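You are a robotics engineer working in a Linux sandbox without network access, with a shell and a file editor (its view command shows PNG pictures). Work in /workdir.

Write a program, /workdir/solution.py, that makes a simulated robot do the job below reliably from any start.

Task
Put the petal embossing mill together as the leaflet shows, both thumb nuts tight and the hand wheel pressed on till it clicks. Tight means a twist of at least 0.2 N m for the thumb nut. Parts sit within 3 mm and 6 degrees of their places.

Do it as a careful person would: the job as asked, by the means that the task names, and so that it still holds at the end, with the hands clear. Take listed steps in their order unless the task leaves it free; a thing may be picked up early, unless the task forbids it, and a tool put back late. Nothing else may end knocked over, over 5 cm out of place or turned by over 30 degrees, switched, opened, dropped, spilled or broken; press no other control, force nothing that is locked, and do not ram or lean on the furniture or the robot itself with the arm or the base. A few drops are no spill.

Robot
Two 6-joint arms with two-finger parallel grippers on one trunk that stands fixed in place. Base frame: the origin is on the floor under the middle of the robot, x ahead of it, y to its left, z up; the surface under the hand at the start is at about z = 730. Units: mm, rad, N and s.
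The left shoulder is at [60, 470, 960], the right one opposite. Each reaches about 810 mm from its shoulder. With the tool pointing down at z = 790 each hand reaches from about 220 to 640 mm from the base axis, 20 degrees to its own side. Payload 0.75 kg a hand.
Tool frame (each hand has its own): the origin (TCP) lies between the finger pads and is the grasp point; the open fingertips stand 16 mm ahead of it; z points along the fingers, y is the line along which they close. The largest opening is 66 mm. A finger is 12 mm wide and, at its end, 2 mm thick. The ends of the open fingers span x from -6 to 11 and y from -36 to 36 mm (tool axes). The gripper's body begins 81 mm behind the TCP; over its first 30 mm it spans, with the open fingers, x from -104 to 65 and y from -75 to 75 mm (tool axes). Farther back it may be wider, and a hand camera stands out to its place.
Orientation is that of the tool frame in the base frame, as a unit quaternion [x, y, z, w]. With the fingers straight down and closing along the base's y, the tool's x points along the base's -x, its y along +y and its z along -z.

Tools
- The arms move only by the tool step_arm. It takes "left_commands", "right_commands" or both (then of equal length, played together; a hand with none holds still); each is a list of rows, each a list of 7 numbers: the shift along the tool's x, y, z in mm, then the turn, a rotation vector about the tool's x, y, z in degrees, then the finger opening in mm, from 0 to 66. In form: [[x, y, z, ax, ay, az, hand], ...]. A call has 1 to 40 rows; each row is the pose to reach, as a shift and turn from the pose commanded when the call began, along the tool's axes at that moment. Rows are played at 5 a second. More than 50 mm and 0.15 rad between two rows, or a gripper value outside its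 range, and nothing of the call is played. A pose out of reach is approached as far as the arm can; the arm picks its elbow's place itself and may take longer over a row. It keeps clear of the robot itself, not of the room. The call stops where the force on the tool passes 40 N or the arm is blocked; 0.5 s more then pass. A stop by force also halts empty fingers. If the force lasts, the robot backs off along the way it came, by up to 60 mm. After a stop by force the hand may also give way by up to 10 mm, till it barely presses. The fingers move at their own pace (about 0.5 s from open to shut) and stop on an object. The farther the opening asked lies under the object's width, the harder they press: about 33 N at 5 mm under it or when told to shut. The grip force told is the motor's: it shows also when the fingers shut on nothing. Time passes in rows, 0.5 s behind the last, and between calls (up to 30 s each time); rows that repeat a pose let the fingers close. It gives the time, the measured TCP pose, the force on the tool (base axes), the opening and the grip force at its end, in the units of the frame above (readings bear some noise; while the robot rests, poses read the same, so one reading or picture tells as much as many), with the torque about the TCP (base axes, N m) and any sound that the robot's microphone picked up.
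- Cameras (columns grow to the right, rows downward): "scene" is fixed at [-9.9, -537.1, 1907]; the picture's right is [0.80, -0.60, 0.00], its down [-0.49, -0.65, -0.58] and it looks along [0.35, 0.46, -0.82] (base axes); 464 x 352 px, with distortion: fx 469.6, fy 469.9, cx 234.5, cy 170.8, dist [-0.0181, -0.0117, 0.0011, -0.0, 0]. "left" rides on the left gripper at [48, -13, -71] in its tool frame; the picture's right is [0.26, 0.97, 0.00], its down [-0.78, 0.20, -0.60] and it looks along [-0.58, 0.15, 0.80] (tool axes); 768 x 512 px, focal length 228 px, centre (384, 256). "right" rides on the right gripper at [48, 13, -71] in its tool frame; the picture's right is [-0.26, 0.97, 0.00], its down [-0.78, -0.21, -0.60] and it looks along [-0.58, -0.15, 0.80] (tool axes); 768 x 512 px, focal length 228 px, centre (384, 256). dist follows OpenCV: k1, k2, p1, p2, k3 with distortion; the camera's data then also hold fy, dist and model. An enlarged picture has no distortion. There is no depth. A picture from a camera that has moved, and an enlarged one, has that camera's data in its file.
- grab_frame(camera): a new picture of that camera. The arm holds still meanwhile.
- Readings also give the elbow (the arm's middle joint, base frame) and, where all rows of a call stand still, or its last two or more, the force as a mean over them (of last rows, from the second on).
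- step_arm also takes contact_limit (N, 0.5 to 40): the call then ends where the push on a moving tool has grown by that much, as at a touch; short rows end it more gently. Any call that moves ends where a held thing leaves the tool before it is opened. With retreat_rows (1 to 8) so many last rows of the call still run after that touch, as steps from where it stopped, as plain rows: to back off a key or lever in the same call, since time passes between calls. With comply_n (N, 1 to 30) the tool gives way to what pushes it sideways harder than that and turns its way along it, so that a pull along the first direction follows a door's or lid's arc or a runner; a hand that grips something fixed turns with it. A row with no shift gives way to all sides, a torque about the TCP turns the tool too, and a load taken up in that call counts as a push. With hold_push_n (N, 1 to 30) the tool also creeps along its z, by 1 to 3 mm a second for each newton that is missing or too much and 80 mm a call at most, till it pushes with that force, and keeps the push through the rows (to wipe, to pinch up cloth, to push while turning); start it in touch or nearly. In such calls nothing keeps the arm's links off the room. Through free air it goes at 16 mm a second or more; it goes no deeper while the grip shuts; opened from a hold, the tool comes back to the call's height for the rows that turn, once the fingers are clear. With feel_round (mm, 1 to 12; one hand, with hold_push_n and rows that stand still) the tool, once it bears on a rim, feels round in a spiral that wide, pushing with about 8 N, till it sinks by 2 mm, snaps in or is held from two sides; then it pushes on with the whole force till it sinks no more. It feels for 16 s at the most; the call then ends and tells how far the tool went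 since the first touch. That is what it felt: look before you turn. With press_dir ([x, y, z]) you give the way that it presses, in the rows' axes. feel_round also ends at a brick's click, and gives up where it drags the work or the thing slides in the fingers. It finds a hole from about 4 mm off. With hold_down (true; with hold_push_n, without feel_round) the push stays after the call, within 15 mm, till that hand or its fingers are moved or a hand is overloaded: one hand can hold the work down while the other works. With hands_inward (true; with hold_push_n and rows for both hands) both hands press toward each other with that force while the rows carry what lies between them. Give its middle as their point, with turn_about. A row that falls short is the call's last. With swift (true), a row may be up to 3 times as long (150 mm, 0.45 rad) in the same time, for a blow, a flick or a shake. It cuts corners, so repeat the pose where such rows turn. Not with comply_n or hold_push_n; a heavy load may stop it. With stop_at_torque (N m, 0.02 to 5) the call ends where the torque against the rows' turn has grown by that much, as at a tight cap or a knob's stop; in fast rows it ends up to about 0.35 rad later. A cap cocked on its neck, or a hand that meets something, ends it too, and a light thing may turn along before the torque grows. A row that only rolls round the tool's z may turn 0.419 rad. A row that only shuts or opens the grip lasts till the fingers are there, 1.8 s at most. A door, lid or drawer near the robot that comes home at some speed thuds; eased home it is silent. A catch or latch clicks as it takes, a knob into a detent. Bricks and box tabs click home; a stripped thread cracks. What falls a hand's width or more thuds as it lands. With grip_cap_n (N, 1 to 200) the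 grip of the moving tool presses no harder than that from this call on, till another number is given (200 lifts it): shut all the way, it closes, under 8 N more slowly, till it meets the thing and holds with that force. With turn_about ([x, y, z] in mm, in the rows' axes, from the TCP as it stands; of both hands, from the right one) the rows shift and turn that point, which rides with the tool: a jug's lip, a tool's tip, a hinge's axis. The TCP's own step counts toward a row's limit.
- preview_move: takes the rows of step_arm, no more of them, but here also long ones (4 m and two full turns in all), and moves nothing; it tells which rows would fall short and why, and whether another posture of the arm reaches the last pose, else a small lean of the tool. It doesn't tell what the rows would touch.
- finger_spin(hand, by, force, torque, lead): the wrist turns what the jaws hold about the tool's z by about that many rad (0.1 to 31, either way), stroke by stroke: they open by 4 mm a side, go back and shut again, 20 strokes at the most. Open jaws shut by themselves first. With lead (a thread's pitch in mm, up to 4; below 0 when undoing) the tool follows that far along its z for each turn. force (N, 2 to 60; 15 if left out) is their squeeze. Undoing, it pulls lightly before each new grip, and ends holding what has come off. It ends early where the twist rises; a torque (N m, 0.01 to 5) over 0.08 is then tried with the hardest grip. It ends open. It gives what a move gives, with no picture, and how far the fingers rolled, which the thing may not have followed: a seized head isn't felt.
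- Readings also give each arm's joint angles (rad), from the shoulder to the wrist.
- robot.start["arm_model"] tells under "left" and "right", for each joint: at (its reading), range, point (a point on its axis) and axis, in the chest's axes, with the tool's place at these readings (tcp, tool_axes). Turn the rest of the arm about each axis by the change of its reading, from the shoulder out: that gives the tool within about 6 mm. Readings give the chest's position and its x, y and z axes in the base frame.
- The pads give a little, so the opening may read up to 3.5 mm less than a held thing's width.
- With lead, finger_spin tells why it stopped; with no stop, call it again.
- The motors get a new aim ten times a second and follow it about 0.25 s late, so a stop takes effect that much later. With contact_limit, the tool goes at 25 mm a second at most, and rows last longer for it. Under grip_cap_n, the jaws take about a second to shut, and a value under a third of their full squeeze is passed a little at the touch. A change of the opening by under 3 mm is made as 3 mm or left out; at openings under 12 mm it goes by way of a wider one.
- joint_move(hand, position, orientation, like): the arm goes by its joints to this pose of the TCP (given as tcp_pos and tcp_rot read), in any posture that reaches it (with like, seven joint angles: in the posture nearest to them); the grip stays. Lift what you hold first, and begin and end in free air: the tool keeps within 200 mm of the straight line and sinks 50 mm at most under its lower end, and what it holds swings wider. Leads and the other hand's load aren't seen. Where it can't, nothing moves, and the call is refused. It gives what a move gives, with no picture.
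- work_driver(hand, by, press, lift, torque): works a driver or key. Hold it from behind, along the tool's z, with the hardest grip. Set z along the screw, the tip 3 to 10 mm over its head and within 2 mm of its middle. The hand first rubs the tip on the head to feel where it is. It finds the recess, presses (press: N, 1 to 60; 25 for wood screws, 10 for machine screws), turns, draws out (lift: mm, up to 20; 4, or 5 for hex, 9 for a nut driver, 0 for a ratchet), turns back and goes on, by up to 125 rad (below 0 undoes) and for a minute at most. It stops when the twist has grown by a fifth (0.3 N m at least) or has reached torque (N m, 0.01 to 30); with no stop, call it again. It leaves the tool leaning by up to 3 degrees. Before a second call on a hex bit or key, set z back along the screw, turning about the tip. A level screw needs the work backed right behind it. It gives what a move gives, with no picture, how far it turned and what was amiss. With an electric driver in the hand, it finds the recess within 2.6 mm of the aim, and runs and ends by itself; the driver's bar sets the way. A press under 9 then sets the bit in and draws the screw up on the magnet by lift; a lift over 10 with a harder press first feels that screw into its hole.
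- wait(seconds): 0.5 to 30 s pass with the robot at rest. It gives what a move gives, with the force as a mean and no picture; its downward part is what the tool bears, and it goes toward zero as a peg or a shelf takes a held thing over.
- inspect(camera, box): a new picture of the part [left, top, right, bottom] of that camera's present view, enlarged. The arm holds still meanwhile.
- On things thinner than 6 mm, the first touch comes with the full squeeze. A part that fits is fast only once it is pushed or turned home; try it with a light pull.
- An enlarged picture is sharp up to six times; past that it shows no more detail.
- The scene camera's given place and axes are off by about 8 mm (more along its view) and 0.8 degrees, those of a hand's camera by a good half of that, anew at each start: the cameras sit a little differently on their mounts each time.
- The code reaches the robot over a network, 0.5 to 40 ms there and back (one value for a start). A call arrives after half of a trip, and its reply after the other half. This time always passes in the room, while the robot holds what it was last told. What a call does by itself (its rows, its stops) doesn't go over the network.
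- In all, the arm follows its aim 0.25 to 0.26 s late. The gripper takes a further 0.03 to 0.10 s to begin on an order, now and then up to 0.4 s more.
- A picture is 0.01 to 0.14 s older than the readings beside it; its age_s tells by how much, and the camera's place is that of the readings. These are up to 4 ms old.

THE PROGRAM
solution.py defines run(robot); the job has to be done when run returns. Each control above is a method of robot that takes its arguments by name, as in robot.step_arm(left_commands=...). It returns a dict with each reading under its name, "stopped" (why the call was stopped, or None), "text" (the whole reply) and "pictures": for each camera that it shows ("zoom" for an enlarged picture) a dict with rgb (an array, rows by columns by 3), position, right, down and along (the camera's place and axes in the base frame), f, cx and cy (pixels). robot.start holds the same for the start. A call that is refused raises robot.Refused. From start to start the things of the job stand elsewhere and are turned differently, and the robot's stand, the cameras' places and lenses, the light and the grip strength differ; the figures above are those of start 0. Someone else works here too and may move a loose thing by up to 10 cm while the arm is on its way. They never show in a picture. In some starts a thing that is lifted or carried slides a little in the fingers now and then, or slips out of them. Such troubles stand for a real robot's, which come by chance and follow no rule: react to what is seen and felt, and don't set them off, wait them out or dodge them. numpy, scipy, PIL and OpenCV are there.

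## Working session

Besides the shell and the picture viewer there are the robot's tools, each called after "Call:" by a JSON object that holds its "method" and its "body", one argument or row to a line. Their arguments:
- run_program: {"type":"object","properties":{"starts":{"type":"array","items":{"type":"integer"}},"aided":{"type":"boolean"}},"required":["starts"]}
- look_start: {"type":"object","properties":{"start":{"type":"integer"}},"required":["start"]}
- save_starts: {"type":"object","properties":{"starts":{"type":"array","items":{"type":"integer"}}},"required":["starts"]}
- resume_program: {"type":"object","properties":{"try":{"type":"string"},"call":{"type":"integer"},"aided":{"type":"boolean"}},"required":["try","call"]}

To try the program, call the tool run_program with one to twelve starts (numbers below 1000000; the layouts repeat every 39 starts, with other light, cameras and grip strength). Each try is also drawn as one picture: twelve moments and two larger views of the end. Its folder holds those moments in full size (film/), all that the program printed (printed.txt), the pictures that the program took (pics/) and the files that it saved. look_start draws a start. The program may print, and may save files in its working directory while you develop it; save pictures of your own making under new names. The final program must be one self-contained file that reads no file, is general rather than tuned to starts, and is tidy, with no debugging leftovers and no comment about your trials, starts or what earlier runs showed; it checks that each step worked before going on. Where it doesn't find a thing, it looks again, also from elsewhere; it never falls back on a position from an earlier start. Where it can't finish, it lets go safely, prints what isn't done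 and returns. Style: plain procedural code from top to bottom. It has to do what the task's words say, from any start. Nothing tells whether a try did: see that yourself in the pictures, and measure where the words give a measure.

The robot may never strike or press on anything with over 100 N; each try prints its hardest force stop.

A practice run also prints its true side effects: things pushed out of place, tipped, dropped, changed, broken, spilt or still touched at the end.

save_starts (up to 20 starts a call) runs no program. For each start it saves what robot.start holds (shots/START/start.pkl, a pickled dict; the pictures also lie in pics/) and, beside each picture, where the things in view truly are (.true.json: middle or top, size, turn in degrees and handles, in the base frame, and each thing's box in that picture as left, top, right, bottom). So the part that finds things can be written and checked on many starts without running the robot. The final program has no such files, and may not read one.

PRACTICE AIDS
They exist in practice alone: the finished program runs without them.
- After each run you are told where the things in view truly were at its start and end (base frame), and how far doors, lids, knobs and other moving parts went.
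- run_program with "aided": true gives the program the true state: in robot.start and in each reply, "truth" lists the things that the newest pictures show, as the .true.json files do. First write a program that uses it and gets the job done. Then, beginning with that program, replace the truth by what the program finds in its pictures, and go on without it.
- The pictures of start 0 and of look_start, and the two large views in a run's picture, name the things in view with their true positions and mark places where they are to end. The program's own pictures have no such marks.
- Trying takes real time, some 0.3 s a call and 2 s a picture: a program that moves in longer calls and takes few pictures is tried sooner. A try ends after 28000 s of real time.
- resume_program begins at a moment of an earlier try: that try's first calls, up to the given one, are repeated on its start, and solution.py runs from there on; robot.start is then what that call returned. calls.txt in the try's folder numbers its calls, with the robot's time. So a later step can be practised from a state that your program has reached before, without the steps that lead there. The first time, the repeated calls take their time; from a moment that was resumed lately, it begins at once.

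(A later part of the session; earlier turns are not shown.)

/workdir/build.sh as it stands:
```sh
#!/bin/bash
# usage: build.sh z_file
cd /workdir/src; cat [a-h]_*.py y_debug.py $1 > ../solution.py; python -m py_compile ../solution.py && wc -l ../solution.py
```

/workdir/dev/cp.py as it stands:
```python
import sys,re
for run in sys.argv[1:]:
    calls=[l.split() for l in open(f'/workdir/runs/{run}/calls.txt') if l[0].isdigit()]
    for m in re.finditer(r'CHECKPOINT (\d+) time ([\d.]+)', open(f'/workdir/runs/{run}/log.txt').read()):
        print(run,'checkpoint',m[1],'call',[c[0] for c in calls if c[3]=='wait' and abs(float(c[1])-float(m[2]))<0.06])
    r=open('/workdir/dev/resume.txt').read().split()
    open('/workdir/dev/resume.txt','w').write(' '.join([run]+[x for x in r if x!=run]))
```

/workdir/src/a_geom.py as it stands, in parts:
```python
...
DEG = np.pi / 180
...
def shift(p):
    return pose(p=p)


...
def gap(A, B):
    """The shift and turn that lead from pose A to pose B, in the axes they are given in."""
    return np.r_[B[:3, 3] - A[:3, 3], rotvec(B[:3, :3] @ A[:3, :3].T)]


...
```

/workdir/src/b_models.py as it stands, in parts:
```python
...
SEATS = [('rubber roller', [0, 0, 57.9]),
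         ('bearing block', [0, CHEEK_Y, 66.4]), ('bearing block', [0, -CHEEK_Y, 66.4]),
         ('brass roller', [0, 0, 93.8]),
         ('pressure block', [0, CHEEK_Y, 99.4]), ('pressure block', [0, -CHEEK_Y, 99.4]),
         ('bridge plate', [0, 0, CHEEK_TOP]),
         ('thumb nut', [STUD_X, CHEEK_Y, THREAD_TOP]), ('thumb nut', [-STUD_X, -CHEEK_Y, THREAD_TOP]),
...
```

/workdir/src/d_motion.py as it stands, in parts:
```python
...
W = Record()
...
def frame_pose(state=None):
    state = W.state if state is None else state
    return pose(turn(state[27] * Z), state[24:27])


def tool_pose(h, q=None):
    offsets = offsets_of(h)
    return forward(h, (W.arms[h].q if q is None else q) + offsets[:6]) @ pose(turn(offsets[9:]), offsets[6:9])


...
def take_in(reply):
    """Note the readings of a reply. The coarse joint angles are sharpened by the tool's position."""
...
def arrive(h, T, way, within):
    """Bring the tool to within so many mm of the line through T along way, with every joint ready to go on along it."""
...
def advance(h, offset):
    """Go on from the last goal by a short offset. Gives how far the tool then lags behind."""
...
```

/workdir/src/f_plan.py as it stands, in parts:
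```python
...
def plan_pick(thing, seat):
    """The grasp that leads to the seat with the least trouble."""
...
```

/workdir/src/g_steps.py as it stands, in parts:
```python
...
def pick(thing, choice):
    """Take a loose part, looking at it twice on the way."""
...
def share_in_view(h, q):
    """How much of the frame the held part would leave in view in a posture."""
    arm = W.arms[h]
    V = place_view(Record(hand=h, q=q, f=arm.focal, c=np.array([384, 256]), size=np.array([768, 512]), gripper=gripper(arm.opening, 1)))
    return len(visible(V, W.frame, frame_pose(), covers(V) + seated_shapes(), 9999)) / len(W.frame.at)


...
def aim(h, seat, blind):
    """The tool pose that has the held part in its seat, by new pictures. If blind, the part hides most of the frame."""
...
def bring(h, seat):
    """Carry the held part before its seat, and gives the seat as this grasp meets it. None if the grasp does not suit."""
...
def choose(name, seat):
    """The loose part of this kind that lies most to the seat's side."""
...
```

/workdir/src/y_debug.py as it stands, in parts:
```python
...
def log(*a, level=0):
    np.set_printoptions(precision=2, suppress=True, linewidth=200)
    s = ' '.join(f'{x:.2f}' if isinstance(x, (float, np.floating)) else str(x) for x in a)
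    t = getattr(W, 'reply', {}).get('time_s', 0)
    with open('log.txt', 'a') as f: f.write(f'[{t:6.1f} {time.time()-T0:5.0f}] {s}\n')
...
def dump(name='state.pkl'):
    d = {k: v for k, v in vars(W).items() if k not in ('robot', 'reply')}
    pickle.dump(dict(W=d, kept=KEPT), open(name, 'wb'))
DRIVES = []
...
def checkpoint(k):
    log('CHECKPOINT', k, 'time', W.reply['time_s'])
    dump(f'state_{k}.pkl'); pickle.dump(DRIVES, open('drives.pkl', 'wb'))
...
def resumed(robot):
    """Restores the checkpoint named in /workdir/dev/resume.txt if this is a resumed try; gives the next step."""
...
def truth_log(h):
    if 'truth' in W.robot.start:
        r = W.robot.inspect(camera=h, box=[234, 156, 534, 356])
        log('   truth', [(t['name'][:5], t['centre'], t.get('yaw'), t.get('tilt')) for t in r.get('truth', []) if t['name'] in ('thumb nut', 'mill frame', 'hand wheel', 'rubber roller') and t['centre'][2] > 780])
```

```bash
cd /workdir && cat runs/018_start7/log.txt | cut -c1-250 | grep -v "show\|frame seen\|closed\|settle" | head -170
```

```text
[ 432.6     4] resumed 014_start7 7
[ 432.6     4] ===== 7 thumb nut
[ 432.6     5] direct thumb nut ('left', np.float64(0.29613382849357656)) seat [0.05 0.57]
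[ 432.6     5] pick plan left 0.30 width 26.40 tool z [-0.21  0.07 -0.97] x [-0.94  0.25  0.22] q [ 0.39  0.33  2.35 -0.    0.71  0.15]
[ 438.0    11]  seen again [ 1.83 -0.35 -3.9 ] [0.76 0.29 4.93]
[ 439.6    13]  seen again [-0.06 -0.02 -0.06] [ 0.55  0.42 -4.99]
[ 441.3    15]    arrive [ 0.08 -0.1  -0.46] [-0.1  -0.18  0.2 ]
[ 442.0    16]    advance [-1.34  0.54 -5.82] miss [ 0.28  0.43 -0.84] [-0.11 -0.36  0.16] force [ 4.9 -1.1  4.8]
[ 442.8    17]    advance [-1.34  0.54 -5.82] miss [ 0.44  0.27 -0.58] [-0.11 -0.35  0.15] force [ 5.2 -1.3  4.7]
[ 443.9    19]  gripped 25.30 of 26.40 33.20
[ 445.6    23]  grip 0.84 [0.09 0.03 0.3 ] [0.33 1.42 0.09] opening 25.30
[ 445.6    23] bring 0.25 tool z [ 0.24 -0.01 -0.97] x [ 0.97 -0.01  0.24] q [ 0.81  0.68  1.13 -0.21  1.16 -2.24]
[ 452.0    35]   frame left 0.81 [ 0.09 -0.29  0.3 ] [ 0.32 -0.42 -0.05] 0.76
[ 452.0    35]  grip 0.93 [-0.   -0.07 -0.36] [ 0.04 -0.21  0.01] opening 25.30
[ 453.8    37]    arrive [-0.45 -0.48 -0.56] [-0.07  0.1  -0.18]
[ 453.8    39]   frame left 0.81 [-0.01 -0.17  0.24] [ 0.33 -0.37  0.07] 0.69
[ 453.8    39]  grip 0.91 [-0.06 -0.01  0.09] [ 0.23 -0.15  0.06] opening 25.30
[ 455.6    42]    arrive [-0.37  0.11  0.44] [-0.03  0.18 -0.15]
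[ 456.4    43]    advance [ 0.  0. -6.] miss [0.28 0.62 0.89] [-0.16 -0.03 -0.09] force [ 2.4 -2.1  4.1]
[ 457.1    45]    advance [ 0.  0. -6.] miss [-0.41  1.13 -3.49] [-0.22  0.41  0.22] force [ 6.1 -7.7 14.1]
[ 457.1    47]   frame left 0.77 [ 0.13 -0.13  0.27] [ 0.2  -0.36  0.03] 0.86
[ 457.1    47]  grip 0.87 [-0.34  0.02 -0.13] [-0.14 -0.17 -0.04] opening 25.00
[ 457.1    47]  pushed 8.51 of 9 left [ 0.08  1.14 -0.57] [-0.09  0.22  0.2 ]
[ 461.4    55]   frame left 0.85 [-0.38 -0.3   0.49] [ 0.05 -0.29  0.07] 0.23
[ 461.4    55]  seat thumb nut 0.88 [-0.52 -0.56  1.14] [-1.42 -0.08  0.  ]
[ 461.4    56] strokes left 1.74 angle -120.00 tool z [ 0.25  0.07 -0.97] x [-0.93 -0.25 -0.26] q [ 0.82  0.74  1.03 -0.27  1.26  1.19] [ 0.74  0.64  1.21 -0.01  1.04 -0.01] [ 0.66  0.76  1.    0.22  1.3  -1.19]
[ 475.6    70]  nut at [ 18.05  61.4  130.5 ] turned 0.00 miss [  4.44   1.61 -12.53] [-0.04 -0.08 -0.22]
[ 475.6    71]    truth [('rubbe', [460.0, 21.0, 797.0], 0.0, 90), ('thumb', [479.0, 92.0, 876.0], -120.0, 0), ('mill ', [446.0, 30.0, 806.0], -90.0, 0)]
[ 477.1    72]    arrive [-0.02 -0.31 -0.14] [ 0.06  0.04 -0.11]
[ 482.8    85]   stroke -119.34 miss [-1.37 -1.01 -1.27] [-0.02  0.09 -0.66] F [-20.7, 16.2, 0.4] M [0.04, -0.2, 0.12] twist 0.07 25.80 None
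[ 489.4    95]  nut at [ 18.28  61.54 130.33] turned -119.34 miss [-0.39  0.81  0.11] [0.02 0.07 0.36]
[ 489.4    95]    truth [('rubbe', [460.0, 21.0, 797.0], 0.0, 90), ('thumb', [479.0, 92.0, 876.0], 120.0, 0), ('mill ', [446.0, 30.0, 806.0], -90.0, 0)]
[ 495.6   112]   stroke -119.25 miss [-1.66 -0.2  -0.99] [ 0.    0.17 -0.75] F [-19.3, 14.3, -0.2] M [-0.19, -0.29, 0.1] twist 0.01 24.10 None
[ 502.0   121]  nut at [ 18.28  61.59 130.02] turned -238.59 miss [ 0.28  0.89 -0.25] [0.02 0.38 0.2 ]
[ 502.0   121]    truth [('rubbe', [460.0, 21.0, 797.0], 0.0, 90), ('thumb', [479.0, 92.0, 876.0], 8.0, 0), ('mill ', [446.0, 30.0, 806.0], -90.0, 0)]
[ 508.1   138]   stroke -119.48 miss [-2.04 -0.13 -1.38] [ 0.17  0.3  -0.52] F [-18.4, 15.1, -0.4] M [-0.11, -0.28, 0.08] twist -0.00 25.50 None
[ 514.8   147]  nut at [ 18.28  61.57 129.78] turned -358.07 miss [ 0.43  1.15 -0.13] [ 0.12 -0.1   0.34]
[ 514.8   148]    truth [('rubbe', [460.0, 21.0, 797.0], 0.0, 90), ('thumb', [479.0, 92.0, 875.0], -115.0, 0), ('mill ', [446.0, 30.0, 806.0], -90.0, 0)]
[ 520.5   163]   stroke -119.29 miss [-2.2  -0.34 -1.48] [ 0.21  0.16 -0.71] F [-18.3, 14.8, -0.9] M [-0.11, -0.23, 0.05] twist -0.02 25.80 None
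[ 527.2   173]  nut at [ 18.75  61.54 129.39] turned -477.36 miss [ 0.35  0.92 -0.11] [0.02 0.38 0.19]
[ 527.2   173]    truth [('rubbe', [460.0, 21.0, 797.0], 0.0, 90), ('thumb', [480.0, 92.0, 875.0], 126.0, 0), ('mill ', [446.0, 30.0, 806.0], -90.0, 0)]
[ 534.5   194]   stroke -119.36 miss [-1.62  0.   -1.3 ] [ 0.13  0.26 -0.64] F [-17.6, 13.2, 0.1] M [-0.15, -0.17, 0.12] twist 0.06 24.10 None
[ 541.1   204]  nut at [ 18.86  61.51 129.03] turned -596.72 miss [ 0.31  1.44 -0.54] [0.13 0.05 0.34]
[ 541.1   204]    truth [('rubbe', [460.0, 21.0, 797.0], 0.0, 90), ('thumb', [480.0, 92.0, 875.0], 8.0, 0), ('mill ', [447.0, 30.0, 806.0], -90.0, 0)]
[ 547.2   222]   stroke -119.16 miss [-1.73  0.25 -1.07] [ 0.03  0.24 -0.84] F [-11.1, 9.1, 0.4] M [0.13, 0.02, 0.1] twist 0.11 25.30 None
[ 553.5   230]  nut at [ 18.44  61.49 128.8 ] turned -715.88 miss [-0.13  1.12 -0.11] [0.13 0.21 0.24]
[ 553.5   231]    truth [('rubbe', [460.0, 21.0, 797.0], 0.0, 90), ('thumb', [480.0, 92.0, 874.0], -116.0, 0), ('mill ', [447.0, 30.0, 806.0], -90.0, 0)]
[ 559.2   246]   stroke -119.21 miss [-2.29 -0.24 -1.35] [ 0.3   0.57 -0.78] F [-14.7, 12.0, -0.5] M [-0.07, -0.09, 0.07] twist 0.04 25.80 None
[ 565.9   256]  nut at [ 19.   61.4 128.3] turned -835.09 miss [0.16 0.8  0.09] [0.   0.33 0.05]
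[ 565.9   256]    truth [('rubbe', [460.0, 21.0, 797.0], 0.0, 90), ('thumb', [480.0, 92.0, 874.0], 126.0, 0), ('mill ', [447.0, 30.0, 806.0], -90.0, 0)]
[ 573.6   277]   stroke -119.48 miss [-1.8   0.16 -1.48] [ 0.14  0.23 -0.52] F [-17.6, 14.6, -0.2] M [-0.2, -0.26, 0.09] twist 0.01 24.10 None
[ 580.2   286]  nut at [ 18.97  61.25 127.93] turned -954.57 miss [-0.29  1.7  -0.11] [0.15 0.18 0.31]
[ 580.2   287]    truth [('rubbe', [460.0, 21.0, 797.0], 0.0, 90), ('thumb', [480.0, 92.0, 874.0], 8.0, 0), ('mill ', [447.0, 30.0, 806.0], -90.0, 0)]
[ 586.3   300]   stroke -119.52 miss [-1.8  -0.2  -1.44] [ 0.19  0.24 -0.48] F [-18.5, 15.3, -0.3] M [0.05, -0.15, 0.11] twist 0.07 25.30 None
[ 592.8   308]  nut at [ 19.04  61.19 127.58] turned -1074.10 miss [ 0.69  1.   -0.78] [0.15 0.44 0.18]
[ 592.8   309]    truth [('rubbe', [460.0, 21.0, 797.0], 0.0, 90), ('thumb', [480.0, 92.0, 873.0], -116.0, 0), ('mill ', [447.0, 30.0, 806.0], -90.0, 0)]
[ 599.7   327]   stroke -119.42 miss [-1.77 -0.25 -1.52] [ 0.32  0.27 -0.58] F [-16.4, 13.6, 0.4] M [-0.01, -0.35, 0.08] twist -0.02 25.80 None
[ 606.4   336]  nut at [ 19.05  61.16 127.27] turned -1193.51 miss [ 0.43  1.19 -0.83] [0.16 0.14 0.11]
[ 606.4   337]    truth [('rubbe', [460.0, 21.0, 797.0], 0.0, 90), ('thumb', [480.0, 91.0, 873.0], 125.0, 0), ('mill ', [447.0, 30.0, 806.0], -90.0, 0)]
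[ 612.3   352]   stroke -119.54 miss [-1.95 -0.12 -1.36] [ 0.02  0.17 -0.46] F [-3.1, 2.6, 1.1] M [0.23, 0.2, -0.01] twist 0.06 24.10 None
[ 617.9   359]  nut at [ 19.48  61.26 127.14] turned -1313.06 miss [0.04 1.95 0.09] [0.2  0.39 0.37]
[ 617.9   359]    truth [('rubbe', [460.0, 21.0, 797.0], 0.0, 90), ('thumb', [480.0, 91.0, 873.0], 7.0, 0), ('mill ', [447.0, 30.0, 806.0], -90.0, 0)]
[ 623.6   377]   stroke -119.30 miss [-1.73  0.6  -1.36] [ 0.28  0.18 -0.7 ] F [-18.3, 14.3, 0.4] M [-0.05, -0.34, 0.1] twist 0.00 25.30 None
[ 630.3   387]  nut at [ 19.07  60.89 126.75] turned -1432.36 miss [-0.45  0.9  -0.05] [0.09 0.09 0.26]
[ 630.3   388]    truth [('rubbe', [460.0, 21.0, 797.0], 0.0, 90), ('thumb', [480.0, 91.0, 872.0], -117.0, 0), ('mill ', [447.0, 30.0, 806.0], -90.0, 0)]
[ 637.6   410]   stroke -119.16 miss [-2.11 -0.72 -1.05] [ 0.13  0.68 -0.84] F [-16.7, 13.3, -0.4] M [-0.12, -0.19, 0.08] twist 0.02 25.80 None
[ 644.3   420]  nut at [ 19.38  60.92 126.36] turned -1551.51 miss [-0.6   1.55 -0.74] [0.14 0.38 0.43]
[ 644.3   421]    truth [('rubbe', [460.0, 21.0, 797.0], -1.0, 90), ('thumb', [481.0, 91.0, 872.0], 125.0, 0), ('mill ', [447.0, 30.0, 806.0], -91.0, 0)]
[ 650.8   441]   stroke -119.42 miss [-2.7  -0.34 -1.19] [-0.09  0.31 -0.58] F [-19.1, 16.2, -0.1] M [-0.16, -0.34, 0.06] twist -0.04 24.10 None
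[ 657.3   450]  nut at [ 19.76  60.77 125.73] turned -1670.93 miss [ 0.63  1.65 -0.87] [0.2  0.37 0.25]
[ 657.3   450]    truth [('rubbe', [461.0, 20.0, 797.0], -1.0, 90), ('thumb', [481.0, 91.0, 872.0], 8.0, 0), ('mill ', [447.0, 30.0, 806.0], -91.0, 0)]
[ 663.4   466]   stroke -119.30 miss [-1.46  1.4  -1.39] [ 0.37  0.32 -0.7 ] F [-15.9, 12.2, 0.3] M [-0.05, -0.19, 0.13] twist 0.08 24.10 None
[ 670.1   476]  nut at [ 20.13  60.87 125.68] turned -1790.23 miss [ 0.25  1.17 -0.56] [0.1  0.43 0.21]
[ 670.1   477]    truth [('rubbe', [461.0, 20.0, 797.0], -1.0, 90), ('thumb', [481.0, 91.0, 871.0], -125.0, 0), ('mill ', [447.0, 30.0, 806.0], -91.0, 0)]
[ 675.8   491]   stroke -119.61 miss [-1.77  0.08 -1.3 ] [-0.07  0.17 -0.39] F [-19.7, 14.6, -0.6] M [-0.16, -0.38, 0.07] twist -0.04 25.70 None
[ 682.5   501]  nut at [ 20.05  60.59 125.46] turned -1909.84 miss [-0.89  0.28 -0.17] [0.03 0.1  0.42]
[ 682.5   502]    truth [('rubbe', [461.0, 20.0, 797.0], -1.0, 90), ('thumb', [481.0, 91.0, 871.0], 114.0, 0), ('mill ', [447.0, 30.0, 806.0], -91.0, 0)]
[ 689.4   527]   stroke -119.14 miss [-1.83  0.75 -1.53] [ 0.28  0.29 -0.86] F [-19.7, 14.1, -0.5] M [-0.11, -0.22, 0.11] twist 0.04 24.10 None
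[ 696.0   540]  nut at [ 20.26  60.62 124.88] turned -2028.98 miss [ 0.16  1.42 -0.94] [0.07 0.09 0.43]
[ 696.0   541]    truth [('rubbe', [461.0, 20.0, 797.0], -1.0, 90), ('thumb', [481.0, 91.0, 871.0], 7.0, 0), ('mill ', [447.0, 29.0, 806.0], -91.0, 0)]
[ 702.5   565]   stroke -119.54 miss [-2.1   0.23 -1.12] [ 0.17  0.4  -0.46] F [-17.4, 15.3, -0.7] M [-0.11, -0.35, 0.11] twist 0.01 25.20 None
[ 709.2   577]  nut at [ 20.13  60.57 124.63] turned -2148.51 miss [-0.94  1.78  0.25] [0.08 0.16 0.27]
[ 709.2   578]    truth [('rubbe', [461.0, 20.0, 797.0], -1.0, 90), ('thumb', [481.0, 91.0, 870.0], -117.0, 0), ('mill ', [447.0, 29.0, 806.0], -91.0, 0)]
[ 710.8   581]    arrive [-0.24  0.15 -0.92] [ 0.22  0.15 -0.  ]
[ 718.4   607]   stroke -118.04 miss [-1.98  0.46 -0.71] [ 0.36 -0.28 -1.96] F [-17.9, 13.4, -0.5] M [-0.08, -0.31, 0.52] twist 0.43 25.20 None
[ 725.1   619]  nut at [ 20.55  60.71 124.7 ] turned -2266.56 miss [0.27 0.41 0.33] [0.08 0.26 0.15]
[ 725.1   619]    truth [('rubbe', [461.0, 20.0, 797.0], -1.0, 90), ('thumb', [481.0, 91.0, 870.0], -161.0, 0), ('mill ', [448.0, 29.0, 806.0], -91.0, 0)]
[ 728.3   630] stopped stopped in row 5 (left hand): the torque grew by the amount asked; the commanded pose is now the measured one [-8.2  9.5 -2.6] [-0.22 -0.14 -0.23] [ 0.8   0.69  1.15 -0.21  1.11  0.81]
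[ 729.0   632]   stroke -20.28 miss [-1.9  -0.89 -1.43] [  0.41  -0.55 -99.72] F [-8.2, 9.5, -2.6] M [-0.22, -0.14, -0.23] twist -0.18 24.10 stopped in row 5 (left hand): the torque grew by the amount asked; the commanded pose is now the measured one
[ 731.6   638]  nut at [ 20.38  60.79 124.52] turned -2286.84 miss [-0.56  0.84 -0.01] [-0.03 -0.    0.24]
[ 731.6   639]    truth [('rubbe', [461.0, 20.0, 797.0], -1.0, 90), ('thumb', [481.0, 91.0, 870.0], -161.0, 0), ('mill ', [448.0, 29.0, 806.0], -91.0, 0)]
[ 734.9   649] stopped stopped in row 6 (left hand): the torque grew by the amount asked; the commanded pose is now the measured one [-12.9  12.6  -5.8] [-0.29 -0.17 -0.09] [ 0.8   0.69  1.15 -0.2   1.11  0.79]
[ 735.6   652]   stroke -21.25 miss [-1.82 -1.04 -1.5 ] [  0.49  -0.9  -98.75] F [-12.9, 12.6, -5.8] M [-0.29, -0.17, -0.09] twist -0.02 24.10 stopped in row 6 (left hand): the torque grew by the amount asked; the commanded pose is now the measured o
[ 739.7   661]   frame left 0.76 [ 0.62 -0.85 -0.44] [-0.26 -0.29 -0.53] 1.81
[ 739.7   661]  seat thumb nut 0.92 [ 1.23 -0.92  0.69] [ 0.14  0.32 -0.  ]
[ 741.1   663] CHECKPOINT 8 time 741.10
[ 741.1   663] ===== 8 thumb nut
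[ 741.1   665] direct thumb nut ('right', np.float64(0.10270693187537612)) seat [0.22 0.05]
[ 741.1   665] pick plan right 0.10 width 26.40 tool z [ 0.23  0.13 -0.96] x [-0.84 -0.48 -0.26] q [ 0.48  0.88  1.22  0.02  0.77 -0.04]
[ 749.7   678]  seen again [ 2.   -0.37 -2.46] [0.18 0.12 0.  ]
[ 751.4   682]  seen again [ 0.01 -0.12  0.11] [-0.04  0.08  0.  ]
[ 753.1   684]    arrive [1.99 0.99 1.22] [ 0.32 -0.31  0.19]
[ 754.7   686]    arrive [-0.1   0.53 -0.78] [0.08 0.08 0.06]
[ 755.4   687]    advance [ 1.35  0.8  -5.79] miss [-0.34  0.46 -0.6 ] [ 0.07  0.06 -0.01] force [-15.9  -9.6   5.3]
[ 756.1   688]    advance [ 1.35  0.8  -5.79] miss [-0.22  0.61 -0.52] [ 0.08  0.05 -0.  ] force [-17.4  -9.2   4.5]
[ 757.2   691]  gripped 25.70 of 26.40 32.60
[ 759.0   696]  grip 0.87 [-1.75 -0.16  0.62] [ 0.54 -0.33 -0.14] opening 25.70
[ 759.0   696] bring 0.05 tool z [ 0.18  0.19 -0.97] x [-0.69 -0.68 -0.26] q [ 0.86  0.69  1.13 -0.01  1.06  0.09]
[ 762.2   705]   frame right 0.68 [ 1.01 -0.65 -0.05] [-0.03 -0.32 -0.89] 17.06
[ 762.2   705]  grip 0.98 [-0.05  0.07  0.14] [-0.36 -0.02  0.1 ] opening 25.70
[ 764.2   709]    arrive [0.27 0.76 1.71] [ 0.04 -0.26  0.17]
[ 764.2   711]   frame right 0.66 [ 0.98 -0.43  0.29] [ 0.16 -0.39 -0.69] 10.26
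[ 764.2   711]  grip 0.94 [ 0.07  0.01 -0.13] [ 0.01  0.09 -0.  ] opening 25.70
[ 766.1   715]    arrive [ 0.97 -0.76 -0.28] [-0.05 -0.02  0.  ]
[ 767.7   718]    arrive [-0.08  0.19  0.33] [-0.14  0.07  0.13]
[ 768.4   720]    advance [ 0.  0. -6.] miss [-0.18 -0.16  0.97] [ 0.01 -0.07  0.11] force [4.7 4.5 5.6]
[ 769.1   722]    advance [ 0.  0. -6.] miss [-0.65  0.13 -3.18] [-0.04  0.09  0.11] force [ 7.1  9.1 14.5]
[ 769.1   725]   frame right 0.64 [ 1.2  -0.33 -0.24] [ 0.19 -0.33 -0.65] 6.94
[ 769.1   725]  grip 0.91 [ 0.04 -0.01  0.  ] [-0.18  0.03  0.05] opening 25.70
[ 769.1   725]  pushed 8.82 of 9 left [-0.65 -0.07 -0.24] [-0.15 -0.05  0.11]
[ 773.6   735]   frame right 0.67 [ 0.34 -0.13 -0.03] [ 0.01 -0.25 -0.36] 3.30
[ 773.6   736]  seat thumb nut 0.93 [-0.66 -0.45  0.88] [0.08 0.11 0.  ]
[ 773.6   737] strokes right 2.01 angle -105.00 tool z [-0.09  0.37 -0.92] x [ 0.23 -0.9  -0.38] q [ 0.74  0.74  1.05  0.37  1.17 -1.18] [ 0.85  0.6   1.31  0.03  0.83 -0.06] [ 0.97  0.71  1.12 -0.36  1.1   1.12]
[ 781.5   750]  nut at [-19.06 -62.93 131.06] turned 0.00 miss [  0.24   4.43 -10.03] [ 0.12 -0.23  0.02]
[ 781.5   751]    truth [('rubbe', [461.0, 20.0, 797.0], -1.0, 90), ('thumb', [482.0, 91.0, 870.0], -162.0, 0), ('thumb', [442.0, -32.0, 876.0], 52.0, 0), ('mill ', [448.0, 30.0, 806.0], -91.0, 0)]
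[ 783.1   753]    arrive [-0.06  0.26  0.54] [-0.06 -0.13  0.05]
[ 789.8   774]   stroke -104.57 miss [ 1.15 -1.34 -0.75] [-0.02 -0.14 -0.43] F [-13.2, -18.6, -0.5] M [0.34, 0.01, 0.13] twist -0.01 24.10 None
[ 795.2   783]  nut at [-19.12 -62.81 130.67] turned -104.57 miss [-1.15  0.71 -0.02] [-0.11  0.03  0.47]
[ 795.2   784]    truth [('rubbe', [461.0, 20.0, 797.0], -1.0, 90), ('thumb', [482.0, 91.0, 870.0], -162.0, 0), ('thumb', [442.0, -32.0, 876.0], -65.0, 0), ('mill ', [448.0, 29.0, 806.0], -91.0, 0)]
[ 802.1   806]   stroke -104.35 miss [-0.02 -1.46 -0.91] [-0.43  0.52 -0.65] F [-11.9, -18.0, 0.8] M [0.23, -0.04, 0.17] twist 0.07 24.10 None
[ 808.5   816]  nut at [-18.98 -62.43 130.08] turned -208.92 miss [-0.87  0.67 -0.51] [-0.23  0.05  0.35]
[ 808.5   817]    truth [('rubbe', [461.0, 20.0, 797.0], -1.0, 90), ('thumb', [482.0, 91.0, 870.0], -162.0, 0), ('thumb', [442.0, -32.0, 876.0], -158.0, 0), ('mill ', [448.0, 29.0, 806.0], -91.0, 0)]
[ 814.6   831]   stroke -104.31 miss [-0.52 -0.65 -0.85] [-0.28  0.39 -0.69] F [-11.8, -18.6, 0.0] M [0.27, -0.07, 0.17] twist 0.06 25.70 None
[ 820.9   840]  nut at [-18.76 -62.59 130.01] turned -313.23 miss [-0.65  0.43 -0.11] [-0.2   0.38  0.49]
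[ 820.9   841]    truth [('rubbe', [461.0, 20.0, 797.0], -1.0, 90), ('thumb', [482.0, 91.0, 870.0], -162.0, 0), ('thumb', [442.0, -32.0, 876.0], 98.0, 0), ('mill ', [448.0, 29.0, 806.0], -91.0, 0)]
[ 828.7   859]   stroke -104.48 miss [-0.55 -0.64 -0.7 ] [-0.17 -0.1  -0.52] F [-12.6, -19.3, -0.1] M [0.34, -0.1, 0.14] twist -0.00 25.50 None
[ 833.9   866]  nut at [-18.8  -62.51 129.66] turned -417.72 miss [-0.78  0.65 -0.02] [-0.16  0.33  0.56]
[ 833.9   867]    truth [('rubbe', [461.0, 20.0, 797.0], -1.0, 90), ('thumb', [482.0, 91.0, 870.0], -162.0, 0), ('thumb', [442.0, -32.0, 875.0], -10.0, 0), ('mill ', [448.0, 29.0, 806.0], -91.0, 0)]
[ 840.9   890]   stroke -104.69 miss [-0.13 -0.9  -0.98] [-0.23  0.04 -0.31] F [-12.2, -19.0, 0.1] M [0.31, -0.12, 0.15] twist 0.02 24.10 None
[ 847.1   901]  nut at [-18.85 -62.5  129.32] turned -522.41 miss [-0.66  0.34  0.23] [-0.21  0.21  0.59]
[ 847.1   902]    truth [('rubbe', [461.0, 20.0, 797.0], -1.0, 90), ('thumb', [482.0, 91.0, 870.0], -162.0, 0), ('thumb', [442.0, -32.0, 875.0], -114.0, 0), ('mill ', [448.0, 29.0, 806.0], -91.0, 0)]
[ 853.7   923]   stroke -104.46 miss [-0.43 -1.14 -0.64] [-0.2   0.11 -0.54] F [-11.8, -18.7, 0.0] M [0.36, -0.09, 0.16] twist 0.01 25.70 None
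[ 859.9   935]  nut at [-18.75 -62.7  128.91] turned -626.87 miss [-1.22 -0.09 -0.17] [-0.02  0.12  0.37]
[ 859.9   936]    truth [('rubbe', [461.0, 20.0, 797.0], -1.0, 90), ('thumb', [482.0, 91.0, 870.0], -162.0, 0), ('thumb', [442.0, -32.0, 875.0], 143.0, 0), ('mill ', [448.0, 29.0, 806.0], -91.0, 0)]
[ 866.5   955]   stroke -104.26 miss [-0.21 -0.93 -0.56] [-0.3  -0.09 -0.74] F [-12.0, -18.1, 0.2] M [0.3, -0.08, 0.13] twist 0.01 25.50 None
[ 872.3   963]  nut at [-18.7  -62.79 128.83] turned -731.13 miss [-1.4  -0.77  0.93] [-0.07  0.    0.4 ]
[ 872.3   964]    truth [('rubbe', [461.0, 20.0, 797.0], -1.0, 90), ('thumb', [482.0, 91.0, 870.0], -162.0, 0), ('thumb', [442.0, -32.0, 874.0], 36.0, 0), ('mill ', [448.0, 29.0, 806.0], -91.0, 0)]
[ 879.3   984]   stroke -104.29 miss [-0.35 -1.33 -0.73] [-0.33  0.34 -0.71] F [-10.9, -16.8, 0.4] M [0.24, 0.02, 0.14] twist 0.04 24.10 None
[ 885.5   993]  nut at [-18.41 -62.83 128.73] turned -835.42 miss [-0.71 -0.11  0.21] [-0.05  0.09  0.81]
[ 885.5   994]    truth [('rubbe', [461.0, 20.0, 797.0], -1.0, 90), ('thumb', [482.0, 91.0, 870.0], -161.0, 0), ('thumb', [442.0, -33.0, 874.0], -68.0, 0), ('mill ', [448.0, 29.0, 806.0], -91.0, 0)]
[ 891.3  1011]   stroke -104.67 miss [-0.26 -0.65 -0.68] [-0.11  0.03 -0.33] F [-13.1, -19.1, 0.6] M [0.31, -0.07, 0.13] twist 0.00 25.70 None
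[ 897.5  1021]  nut at [-18.15 -62.86 128.17] turned -940.09 miss [-0.89 -0.39  0.01] [-0.17  0.42  0.29]
[ 897.5  1022]    truth [('rubbe', [461.0, 20.0, 797.0], -1.0, 90), ('thumb', [482.0, 91.0, 870.0], -161.0, 0), ('thumb', [442.0, -33.0, 874.0], -172.0, 0), ('mill ', [448.0, 29.0, 806.0], -91.0, 0)]
[ 904.5  1042]   stroke -104.45 miss [ 0.22 -1.03 -0.73] [-0.17  0.05 -0.55] F [-13.8, -19.7, 0.4] M [0.4, -0.08, 0.12] twist -0.05 25.50 None
[ 911.0  1051]  nut at [-18.31 -62.83 128.16] turned -1044.54 miss [-1.27 -0.25  0.33] [-0.16  0.19  0.29]
[ 911.0  1052]    truth [('rubbe', [461.0, 20.0, 797.0], -1.0, 90), ('thumb', [482.0, 91.0, 870.0], -161.0, 0), ('thumb', [442.0, -32.0, 874.0], 81.0, 0), ('mill ', [448.0, 29.0, 806.0], -91.0, 0)]
[ 917.9  1071]   stroke -104.22 miss [-0.33 -1.16 -0.82] [-0.21 -0.03 -0.78] F [-12.0, -17.8, -0.3] M [0.29, -0.07, 0.11] twist -0.01 24.10 None
[ 923.4  1079]  nut at [-18.2  -62.73 127.63] turned -1148.76 miss [-0.85  0.11  0.52] [-0.04  0.01  0.36]
[ 923.4  1080]    truth [('rubbe', [461.0, 20.0, 797.0], -1.0, 90), ('thumb', [482.0, 91.0, 870.0], -161.0, 0), ('thumb', [442.0, -33.0, 873.0], -23.0, 0), ('mill ', [448.0, 29.0, 806.0], -91.0, 0)]
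[ 929.9  1099]   stroke -104.42 miss [-0.34 -0.77 -0.61] [-0.15  0.13 -0.58] F [-12.5, -18.1, -0.6] M [0.36, -0.04, 0.15] twist -0.00 25.70 None
[ 936.6  1111]  nut at [-18.13 -62.84 127.29] turned -1253.18 miss [-0.6   0.57 -0.38] [-0.    0.06  0.79]
[ 936.6  1112]    truth [('rubbe', [461.0, 20.0, 797.0], -1.0, 90), ('thumb', [482.0, 91.0, 870.0], -161.0, 0), ('thumb', [442.0, -32.0, 873.0], -127.0, 0), ('mill ', [448.0, 29.0, 806.0], -91.0, 0)]
[ 943.1  1133]   stroke -104.14 miss [-0.18 -1.15 -0.63] [-0.34  0.38 -0.86] F [-10.8, -18.0, -0.4] M [0.27, -0.03, 0.15] twist 0.04 25.70 None
[ 949.4  1144]  nut at [-18.32 -62.85 126.97] turned -1357.32 miss [-1.66 -1.    0.34] [-0.05  0.17  0.45]
[ 949.4  1146]    truth [('rubbe', [461.0, 20.0, 797.0], -1.0, 90), ('thumb', [482.0, 91.0, 870.0], -161.0, 0), ('thumb', [442.0, -32.0, 873.0], 128.0, 0), ('mill ', [448.0, 29.0, 806.0], -91.0, 0)]
[ 956.3  1169]   stroke -104.18 miss [-0.53 -1.25 -0.55] [-0.3   0.29 -0.82] F [-10.9, -17.3, 1.0] M [0.17, 0.03, 0.09] twist 0.02 24.10 None
[ 962.7  1180]  nut at [-18.11 -62.61 126.73] turned -1461.50 miss [-1.33 -0.43  0.45] [0.13 0.   0.45]
[ 962.7  1181]    truth [('rubbe', [462.0, 20.0, 797.0], -1.0, 90), ('thumb', [482.0, 91.0, 870.0], -161.0, 0), ('thumb', [442.0, -33.0, 872.0], 23.0, 0), ('mill ', [448.0, 29.0, 806.0], -91.0, 0)]
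[ 968.1  1198]   stroke -104.31 miss [-0.54 -0.87 -1.11] [-0.32  0.4  -0.69] F [-12.5, -19.2, 0.4] M [0.35, -0.12, 0.17] twist 0.02 25.70 None
[ 974.3  1207]  nut at [-18.12 -62.45 126.3 ] turned -1565.81 miss [-1.37 -0.57 -0.49] [-0.23  0.06  0.56]
```

```bash
cd /workdir && cat runs/018_start7/log.txt | cut -c1-250 | grep -v "show\|frame seen\|closed\|settle" | tail -22; python dev/cp.py 018_start7
```

```text
[1000.7  1269]    truth [('rubbe', [462.0, 20.0, 797.0], 0.0, 90), ('thumb', [482.0, 91.0, 870.0], -161.0, 0), ('thumb', [443.0, -33.0, 871.0], 67.0, 0), ('mill ', [448.0, 29.0, 806.0], -91.0, 0)]
[1006.8  1287]   stroke -104.55 miss [-0.66 -1.17 -0.44] [-0.35  0.07 -0.45] F [-11.3, -18.5, -0.2] M [0.34, -0.15, 0.13] twist -0.01 25.70 None
[1013.3  1297]  nut at [-17.63 -62.88 125.64] turned -1879.33 miss [-1.27  0.32  0.6 ] [-0.19  0.13  0.46]
[1013.3  1298]    truth [('rubbe', [462.0, 20.0, 797.0], 0.0, 90), ('thumb', [482.0, 91.0, 870.0], -161.0, 0), ('thumb', [443.0, -33.0, 871.0], -36.0, 0), ('mill ', [448.0, 29.0, 806.0], -90.0, 0)]
[1019.0  1314]   stroke -104.45 miss [-0.66 -1.22 -0.68] [-0.15  0.12 -0.55] F [-12.2, -18.2, -1.3] M [0.35, -0.14, 0.16] twist 0.01 25.70 None
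[1025.3  1323]  nut at [-17.36 -62.87 125.59] turned -1983.77 miss [-0.85 -0.2   0.64] [-0.19  0.13  0.51]
[1025.3  1324]    truth [('rubbe', [462.0, 20.0, 797.0], 0.0, 90), ('thumb', [482.0, 91.0, 870.0], -161.0, 0), ('thumb', [443.0, -33.0, 871.0], -144.0, 0), ('mill ', [448.0, 29.0, 806.0], -90.0, 0)]
[1032.2  1346]   stroke -104.29 miss [-0.17 -0.87 -0.58] [-0.27  0.14 -0.71] F [-12.1, -18.5, -1.2] M [0.37, -0.11, 0.11] twist -0.04 24.10 None
[1038.8  1355]  nut at [-17.36 -62.94 125.54] turned -2088.07 miss [-1.43  0.05  1.04] [-0.14  0.28  0.56]
[1038.8  1356]    truth [('rubbe', [462.0, 20.0, 797.0], 0.0, 90), ('thumb', [482.0, 91.0, 870.0], -161.0, 0), ('thumb', [443.0, -33.0, 871.0], 112.0, 0), ('mill ', [449.0, 29.0, 806.0], -90.0, 0)]
[1045.4  1374]   stroke -103.31 miss [-1.46 -1.41 -0.65] [ 0.38  0.48 -1.69] F [-11.8, -19.2, 0.1] M [0.25, -0.01, 0.58] twist 0.47 24.10 None
[1050.8  1381]  nut at [-17.23 -62.94 124.99] turned -2191.37 miss [-0.79 -0.11 -0.28] [0.11 0.26 0.65]
[1050.8  1382]    truth [('rubbe', [462.0, 20.0, 797.0], 0.0, 90), ('thumb', [482.0, 91.0, 870.0], -161.0, 0), ('thumb', [443.0, -33.0, 870.0], 25.0, 0), ('mill ', [449.0, 29.0, 806.0], -90.0, 0)]
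[1053.6  1389] stopped stopped in row 4 (right hand): the torque grew by the amount asked; the commanded pose is now the measured one [-5.4 -3.9 -3.2] [ 0.16 -0.31 -0.32] [ 0.76  0.68  1.18  0.32  1.01 -0.93]
[1054.3  1391]   stroke -13.87 miss [-0.21 -0.93 -1.38] [  0.41   0.62 -91.13] F [-5.4, -3.9, -3.2] M [0.16, -0.31, -0.32] twist -0.19 24.10 stopped in row 4 (right hand): the torque grew by the amount asked; the commanded pose is now the measured on
[1056.7  1395]  nut at [-17.15 -63.18 124.84] turned -2205.24 miss [-1.19  0.22 -0.13] [0.   0.33 0.44]
[1056.7  1396]    truth [('rubbe', [463.0, 20.0, 797.0], 0.0, 90), ('thumb', [482.0, 91.0, 870.0], -161.0, 0), ('thumb', [443.0, -33.0, 870.0], 24.0, 0), ('mill ', [449.0, 29.0, 806.0], -90.0, 0)]
[1059.6  1403] stopped stopped in row 4 (right hand): the torque grew by the amount asked; the commanded pose is now the measured one [-3.2 -1.3 -2. ] [ 0.15 -0.24 -0.3 ] [ 0.76  0.68  1.18  0.31  1.01 -0.92]
[1060.3  1405]   stroke -14.61 miss [-0.66 -1.58 -1.61] [  0.47   0.42 -90.39] F [-3.2, -1.3, -2.0] M [0.15, -0.24, -0.3] twist -0.20 24.10 stopped in row 4 (right hand): the torque grew by the amount asked; the commanded pose is now the measured one
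[1064.4  1413]   frame right 0.73 [ 1.65 -0.75  0.23] [-0.14 -0.07  0.3 ] 10.41
[1064.4  1413]  seat thumb nut 0.93 [-0.16 -0.64  0.54] [-0.17 -0.01 -0.  ]
[1065.8  1414] CHECKPOINT 9 time 1065.80
018_start7 checkpoint 8 call ['517']
018_start7 checkpoint 9 call ['699']
```

```bash
cd /workdir && cat > src/z_exp10.py <<'E'


def brief():
    return ' | '.join(l for l in W.reply['text'].split('\n') if not l.startswith(('left_', 'right_', 'chest', 'time', 'left j', 'right j')))


def run(robot):
    try:
        first = resumed(robot)
        W.spread += np.diag(np.r_[np.zeros(24), 2, 2, 0, DEG] ** 2)
        name, place = SEATS[9]
        seat = shift(place)
        thing = choose(name, seat)
        h = pick(thing, plan_pick(thing, seat))
        arm = W.arms[h]
        as_held = bring(h, seat)
        log('share', share_in_view(h, arm.q))
        way = frame_pose()[:3, 1]
        arrive(h, shift(-24 * way) @ aim(h, as_held, False), way, 1.2)
        T = aim(h, as_held, False)
        arrive(h, shift(-19 * way) @ T, way, 0.55)
        truth_log(h)
        take_in(robot.wait(seconds=0.5)); checkpoint(60)
        for i in range(22):
            lag = advance(h, 2 * way)
            log('lag', lag, 'left', gap(tool_pose(h), T)[:3], arm.torque, arm.opening, brief(), [k for k in W.reply if not k.startswith(('left', 'right', 'chest'))])
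            if i % 2: truth_log(h)
            if lag > 12 or 'click' in W.reply['text']:
                break
        miss = gap(tool_pose(h), aim(h, as_held, False))
        log('left', miss[:3], miss[3:] / DEG); truth_log(h)
        take_in(robot.wait(seconds=0.5)); checkpoint(61)
    except Trouble as t:
        log('TROUBLE', t)
    finally:
        dump(); pickle.dump(DRIVES, open('drives.pkl', 'wb'))
E
./build.sh z_exp10.py
```

```text
1846 ../solution.py
```

Call:
{"method": "resume_program", "body": {
  "try": "018_start7",
  "call": 699,
  "aided": true
}}

```text
start 7: the program ran to its end; ended at 1102 s after 50 calls; force stops 0; side effects: mill wheel is still touched; picture: runs/019_start7/film.png
truly, at the start (base frame, mm): rubber roller middle [340.0, 310.0, 763.0], turned 124.0 degrees; brass vein roller middle [340.0, -260.0, 763.0], turned -173.0 degrees; bearing block middle [441.0, 380.0, 755.0], turned -82.0 degrees; pressure block middle [392.0, 235.0, 747.0], turned -61.0 degrees; bearing block middle [444.0, -100.0, 755.0], turned 45.0 degrees; pressure block middle [564.0, -294.0, 747.0], turned -130.0 degrees; bridge plate middle [520.0, 300.0, 753.0], turned -90.0 degrees; feed table middle [336.0, 34.0, 761.0], turned -9.0 degrees; thumb nut middle [280.0, 379.0, 746.0], turned 40.0 degrees; thumb nut middle [578.0, -197.0, 746.0], turned 38.0 degrees; hand wheel middle [500.0, -306.0, 773.0], turned 90.0 degrees; mill frame middle [446.0, 30.0, 806.0], turned -90.0 degrees; purple craft board middle [430.0, 30.0, 751.0], turned -90.0 degrees; embossing mill leaflet middle [742.0, -21.0, 863.0], turned -86.0 degrees
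truly, at the end (base frame, mm): rubber roller middle [463.0, 21.0, 797.0], turned 0.0 degrees; brass vein roller middle [464.0, 30.0, 833.0], turned 0.0 degrees; bearing block middle [463.0, -32.0, 822.0], turned -90.0 degrees; pressure block middle [463.0, -32.0, 846.0], turned -90.0 degrees; bridge plate middle [463.0, 28.0, 859.0], turned -90.0 degrees; feed table middle [337.0, 34.0, 761.0], turned -9.0 degrees; thumb nut middle [482.0, 91.0, 870.0], turned -161.0 degrees; thumb nut middle [444.0, -33.0, 870.0], turned 24.0 degrees; hand wheel middle [465.0, -70.0, 793.0], turned 62.0 degrees; mill frame middle [449.0, 29.0, 806.0], turned -90.0 degrees; purple craft board middle [431.0, 30.0, 751.0], turned -90.0 degrees; embossing mill leaflet middle [742.0, -21.0, 863.0], turned -86.0 degrees
```

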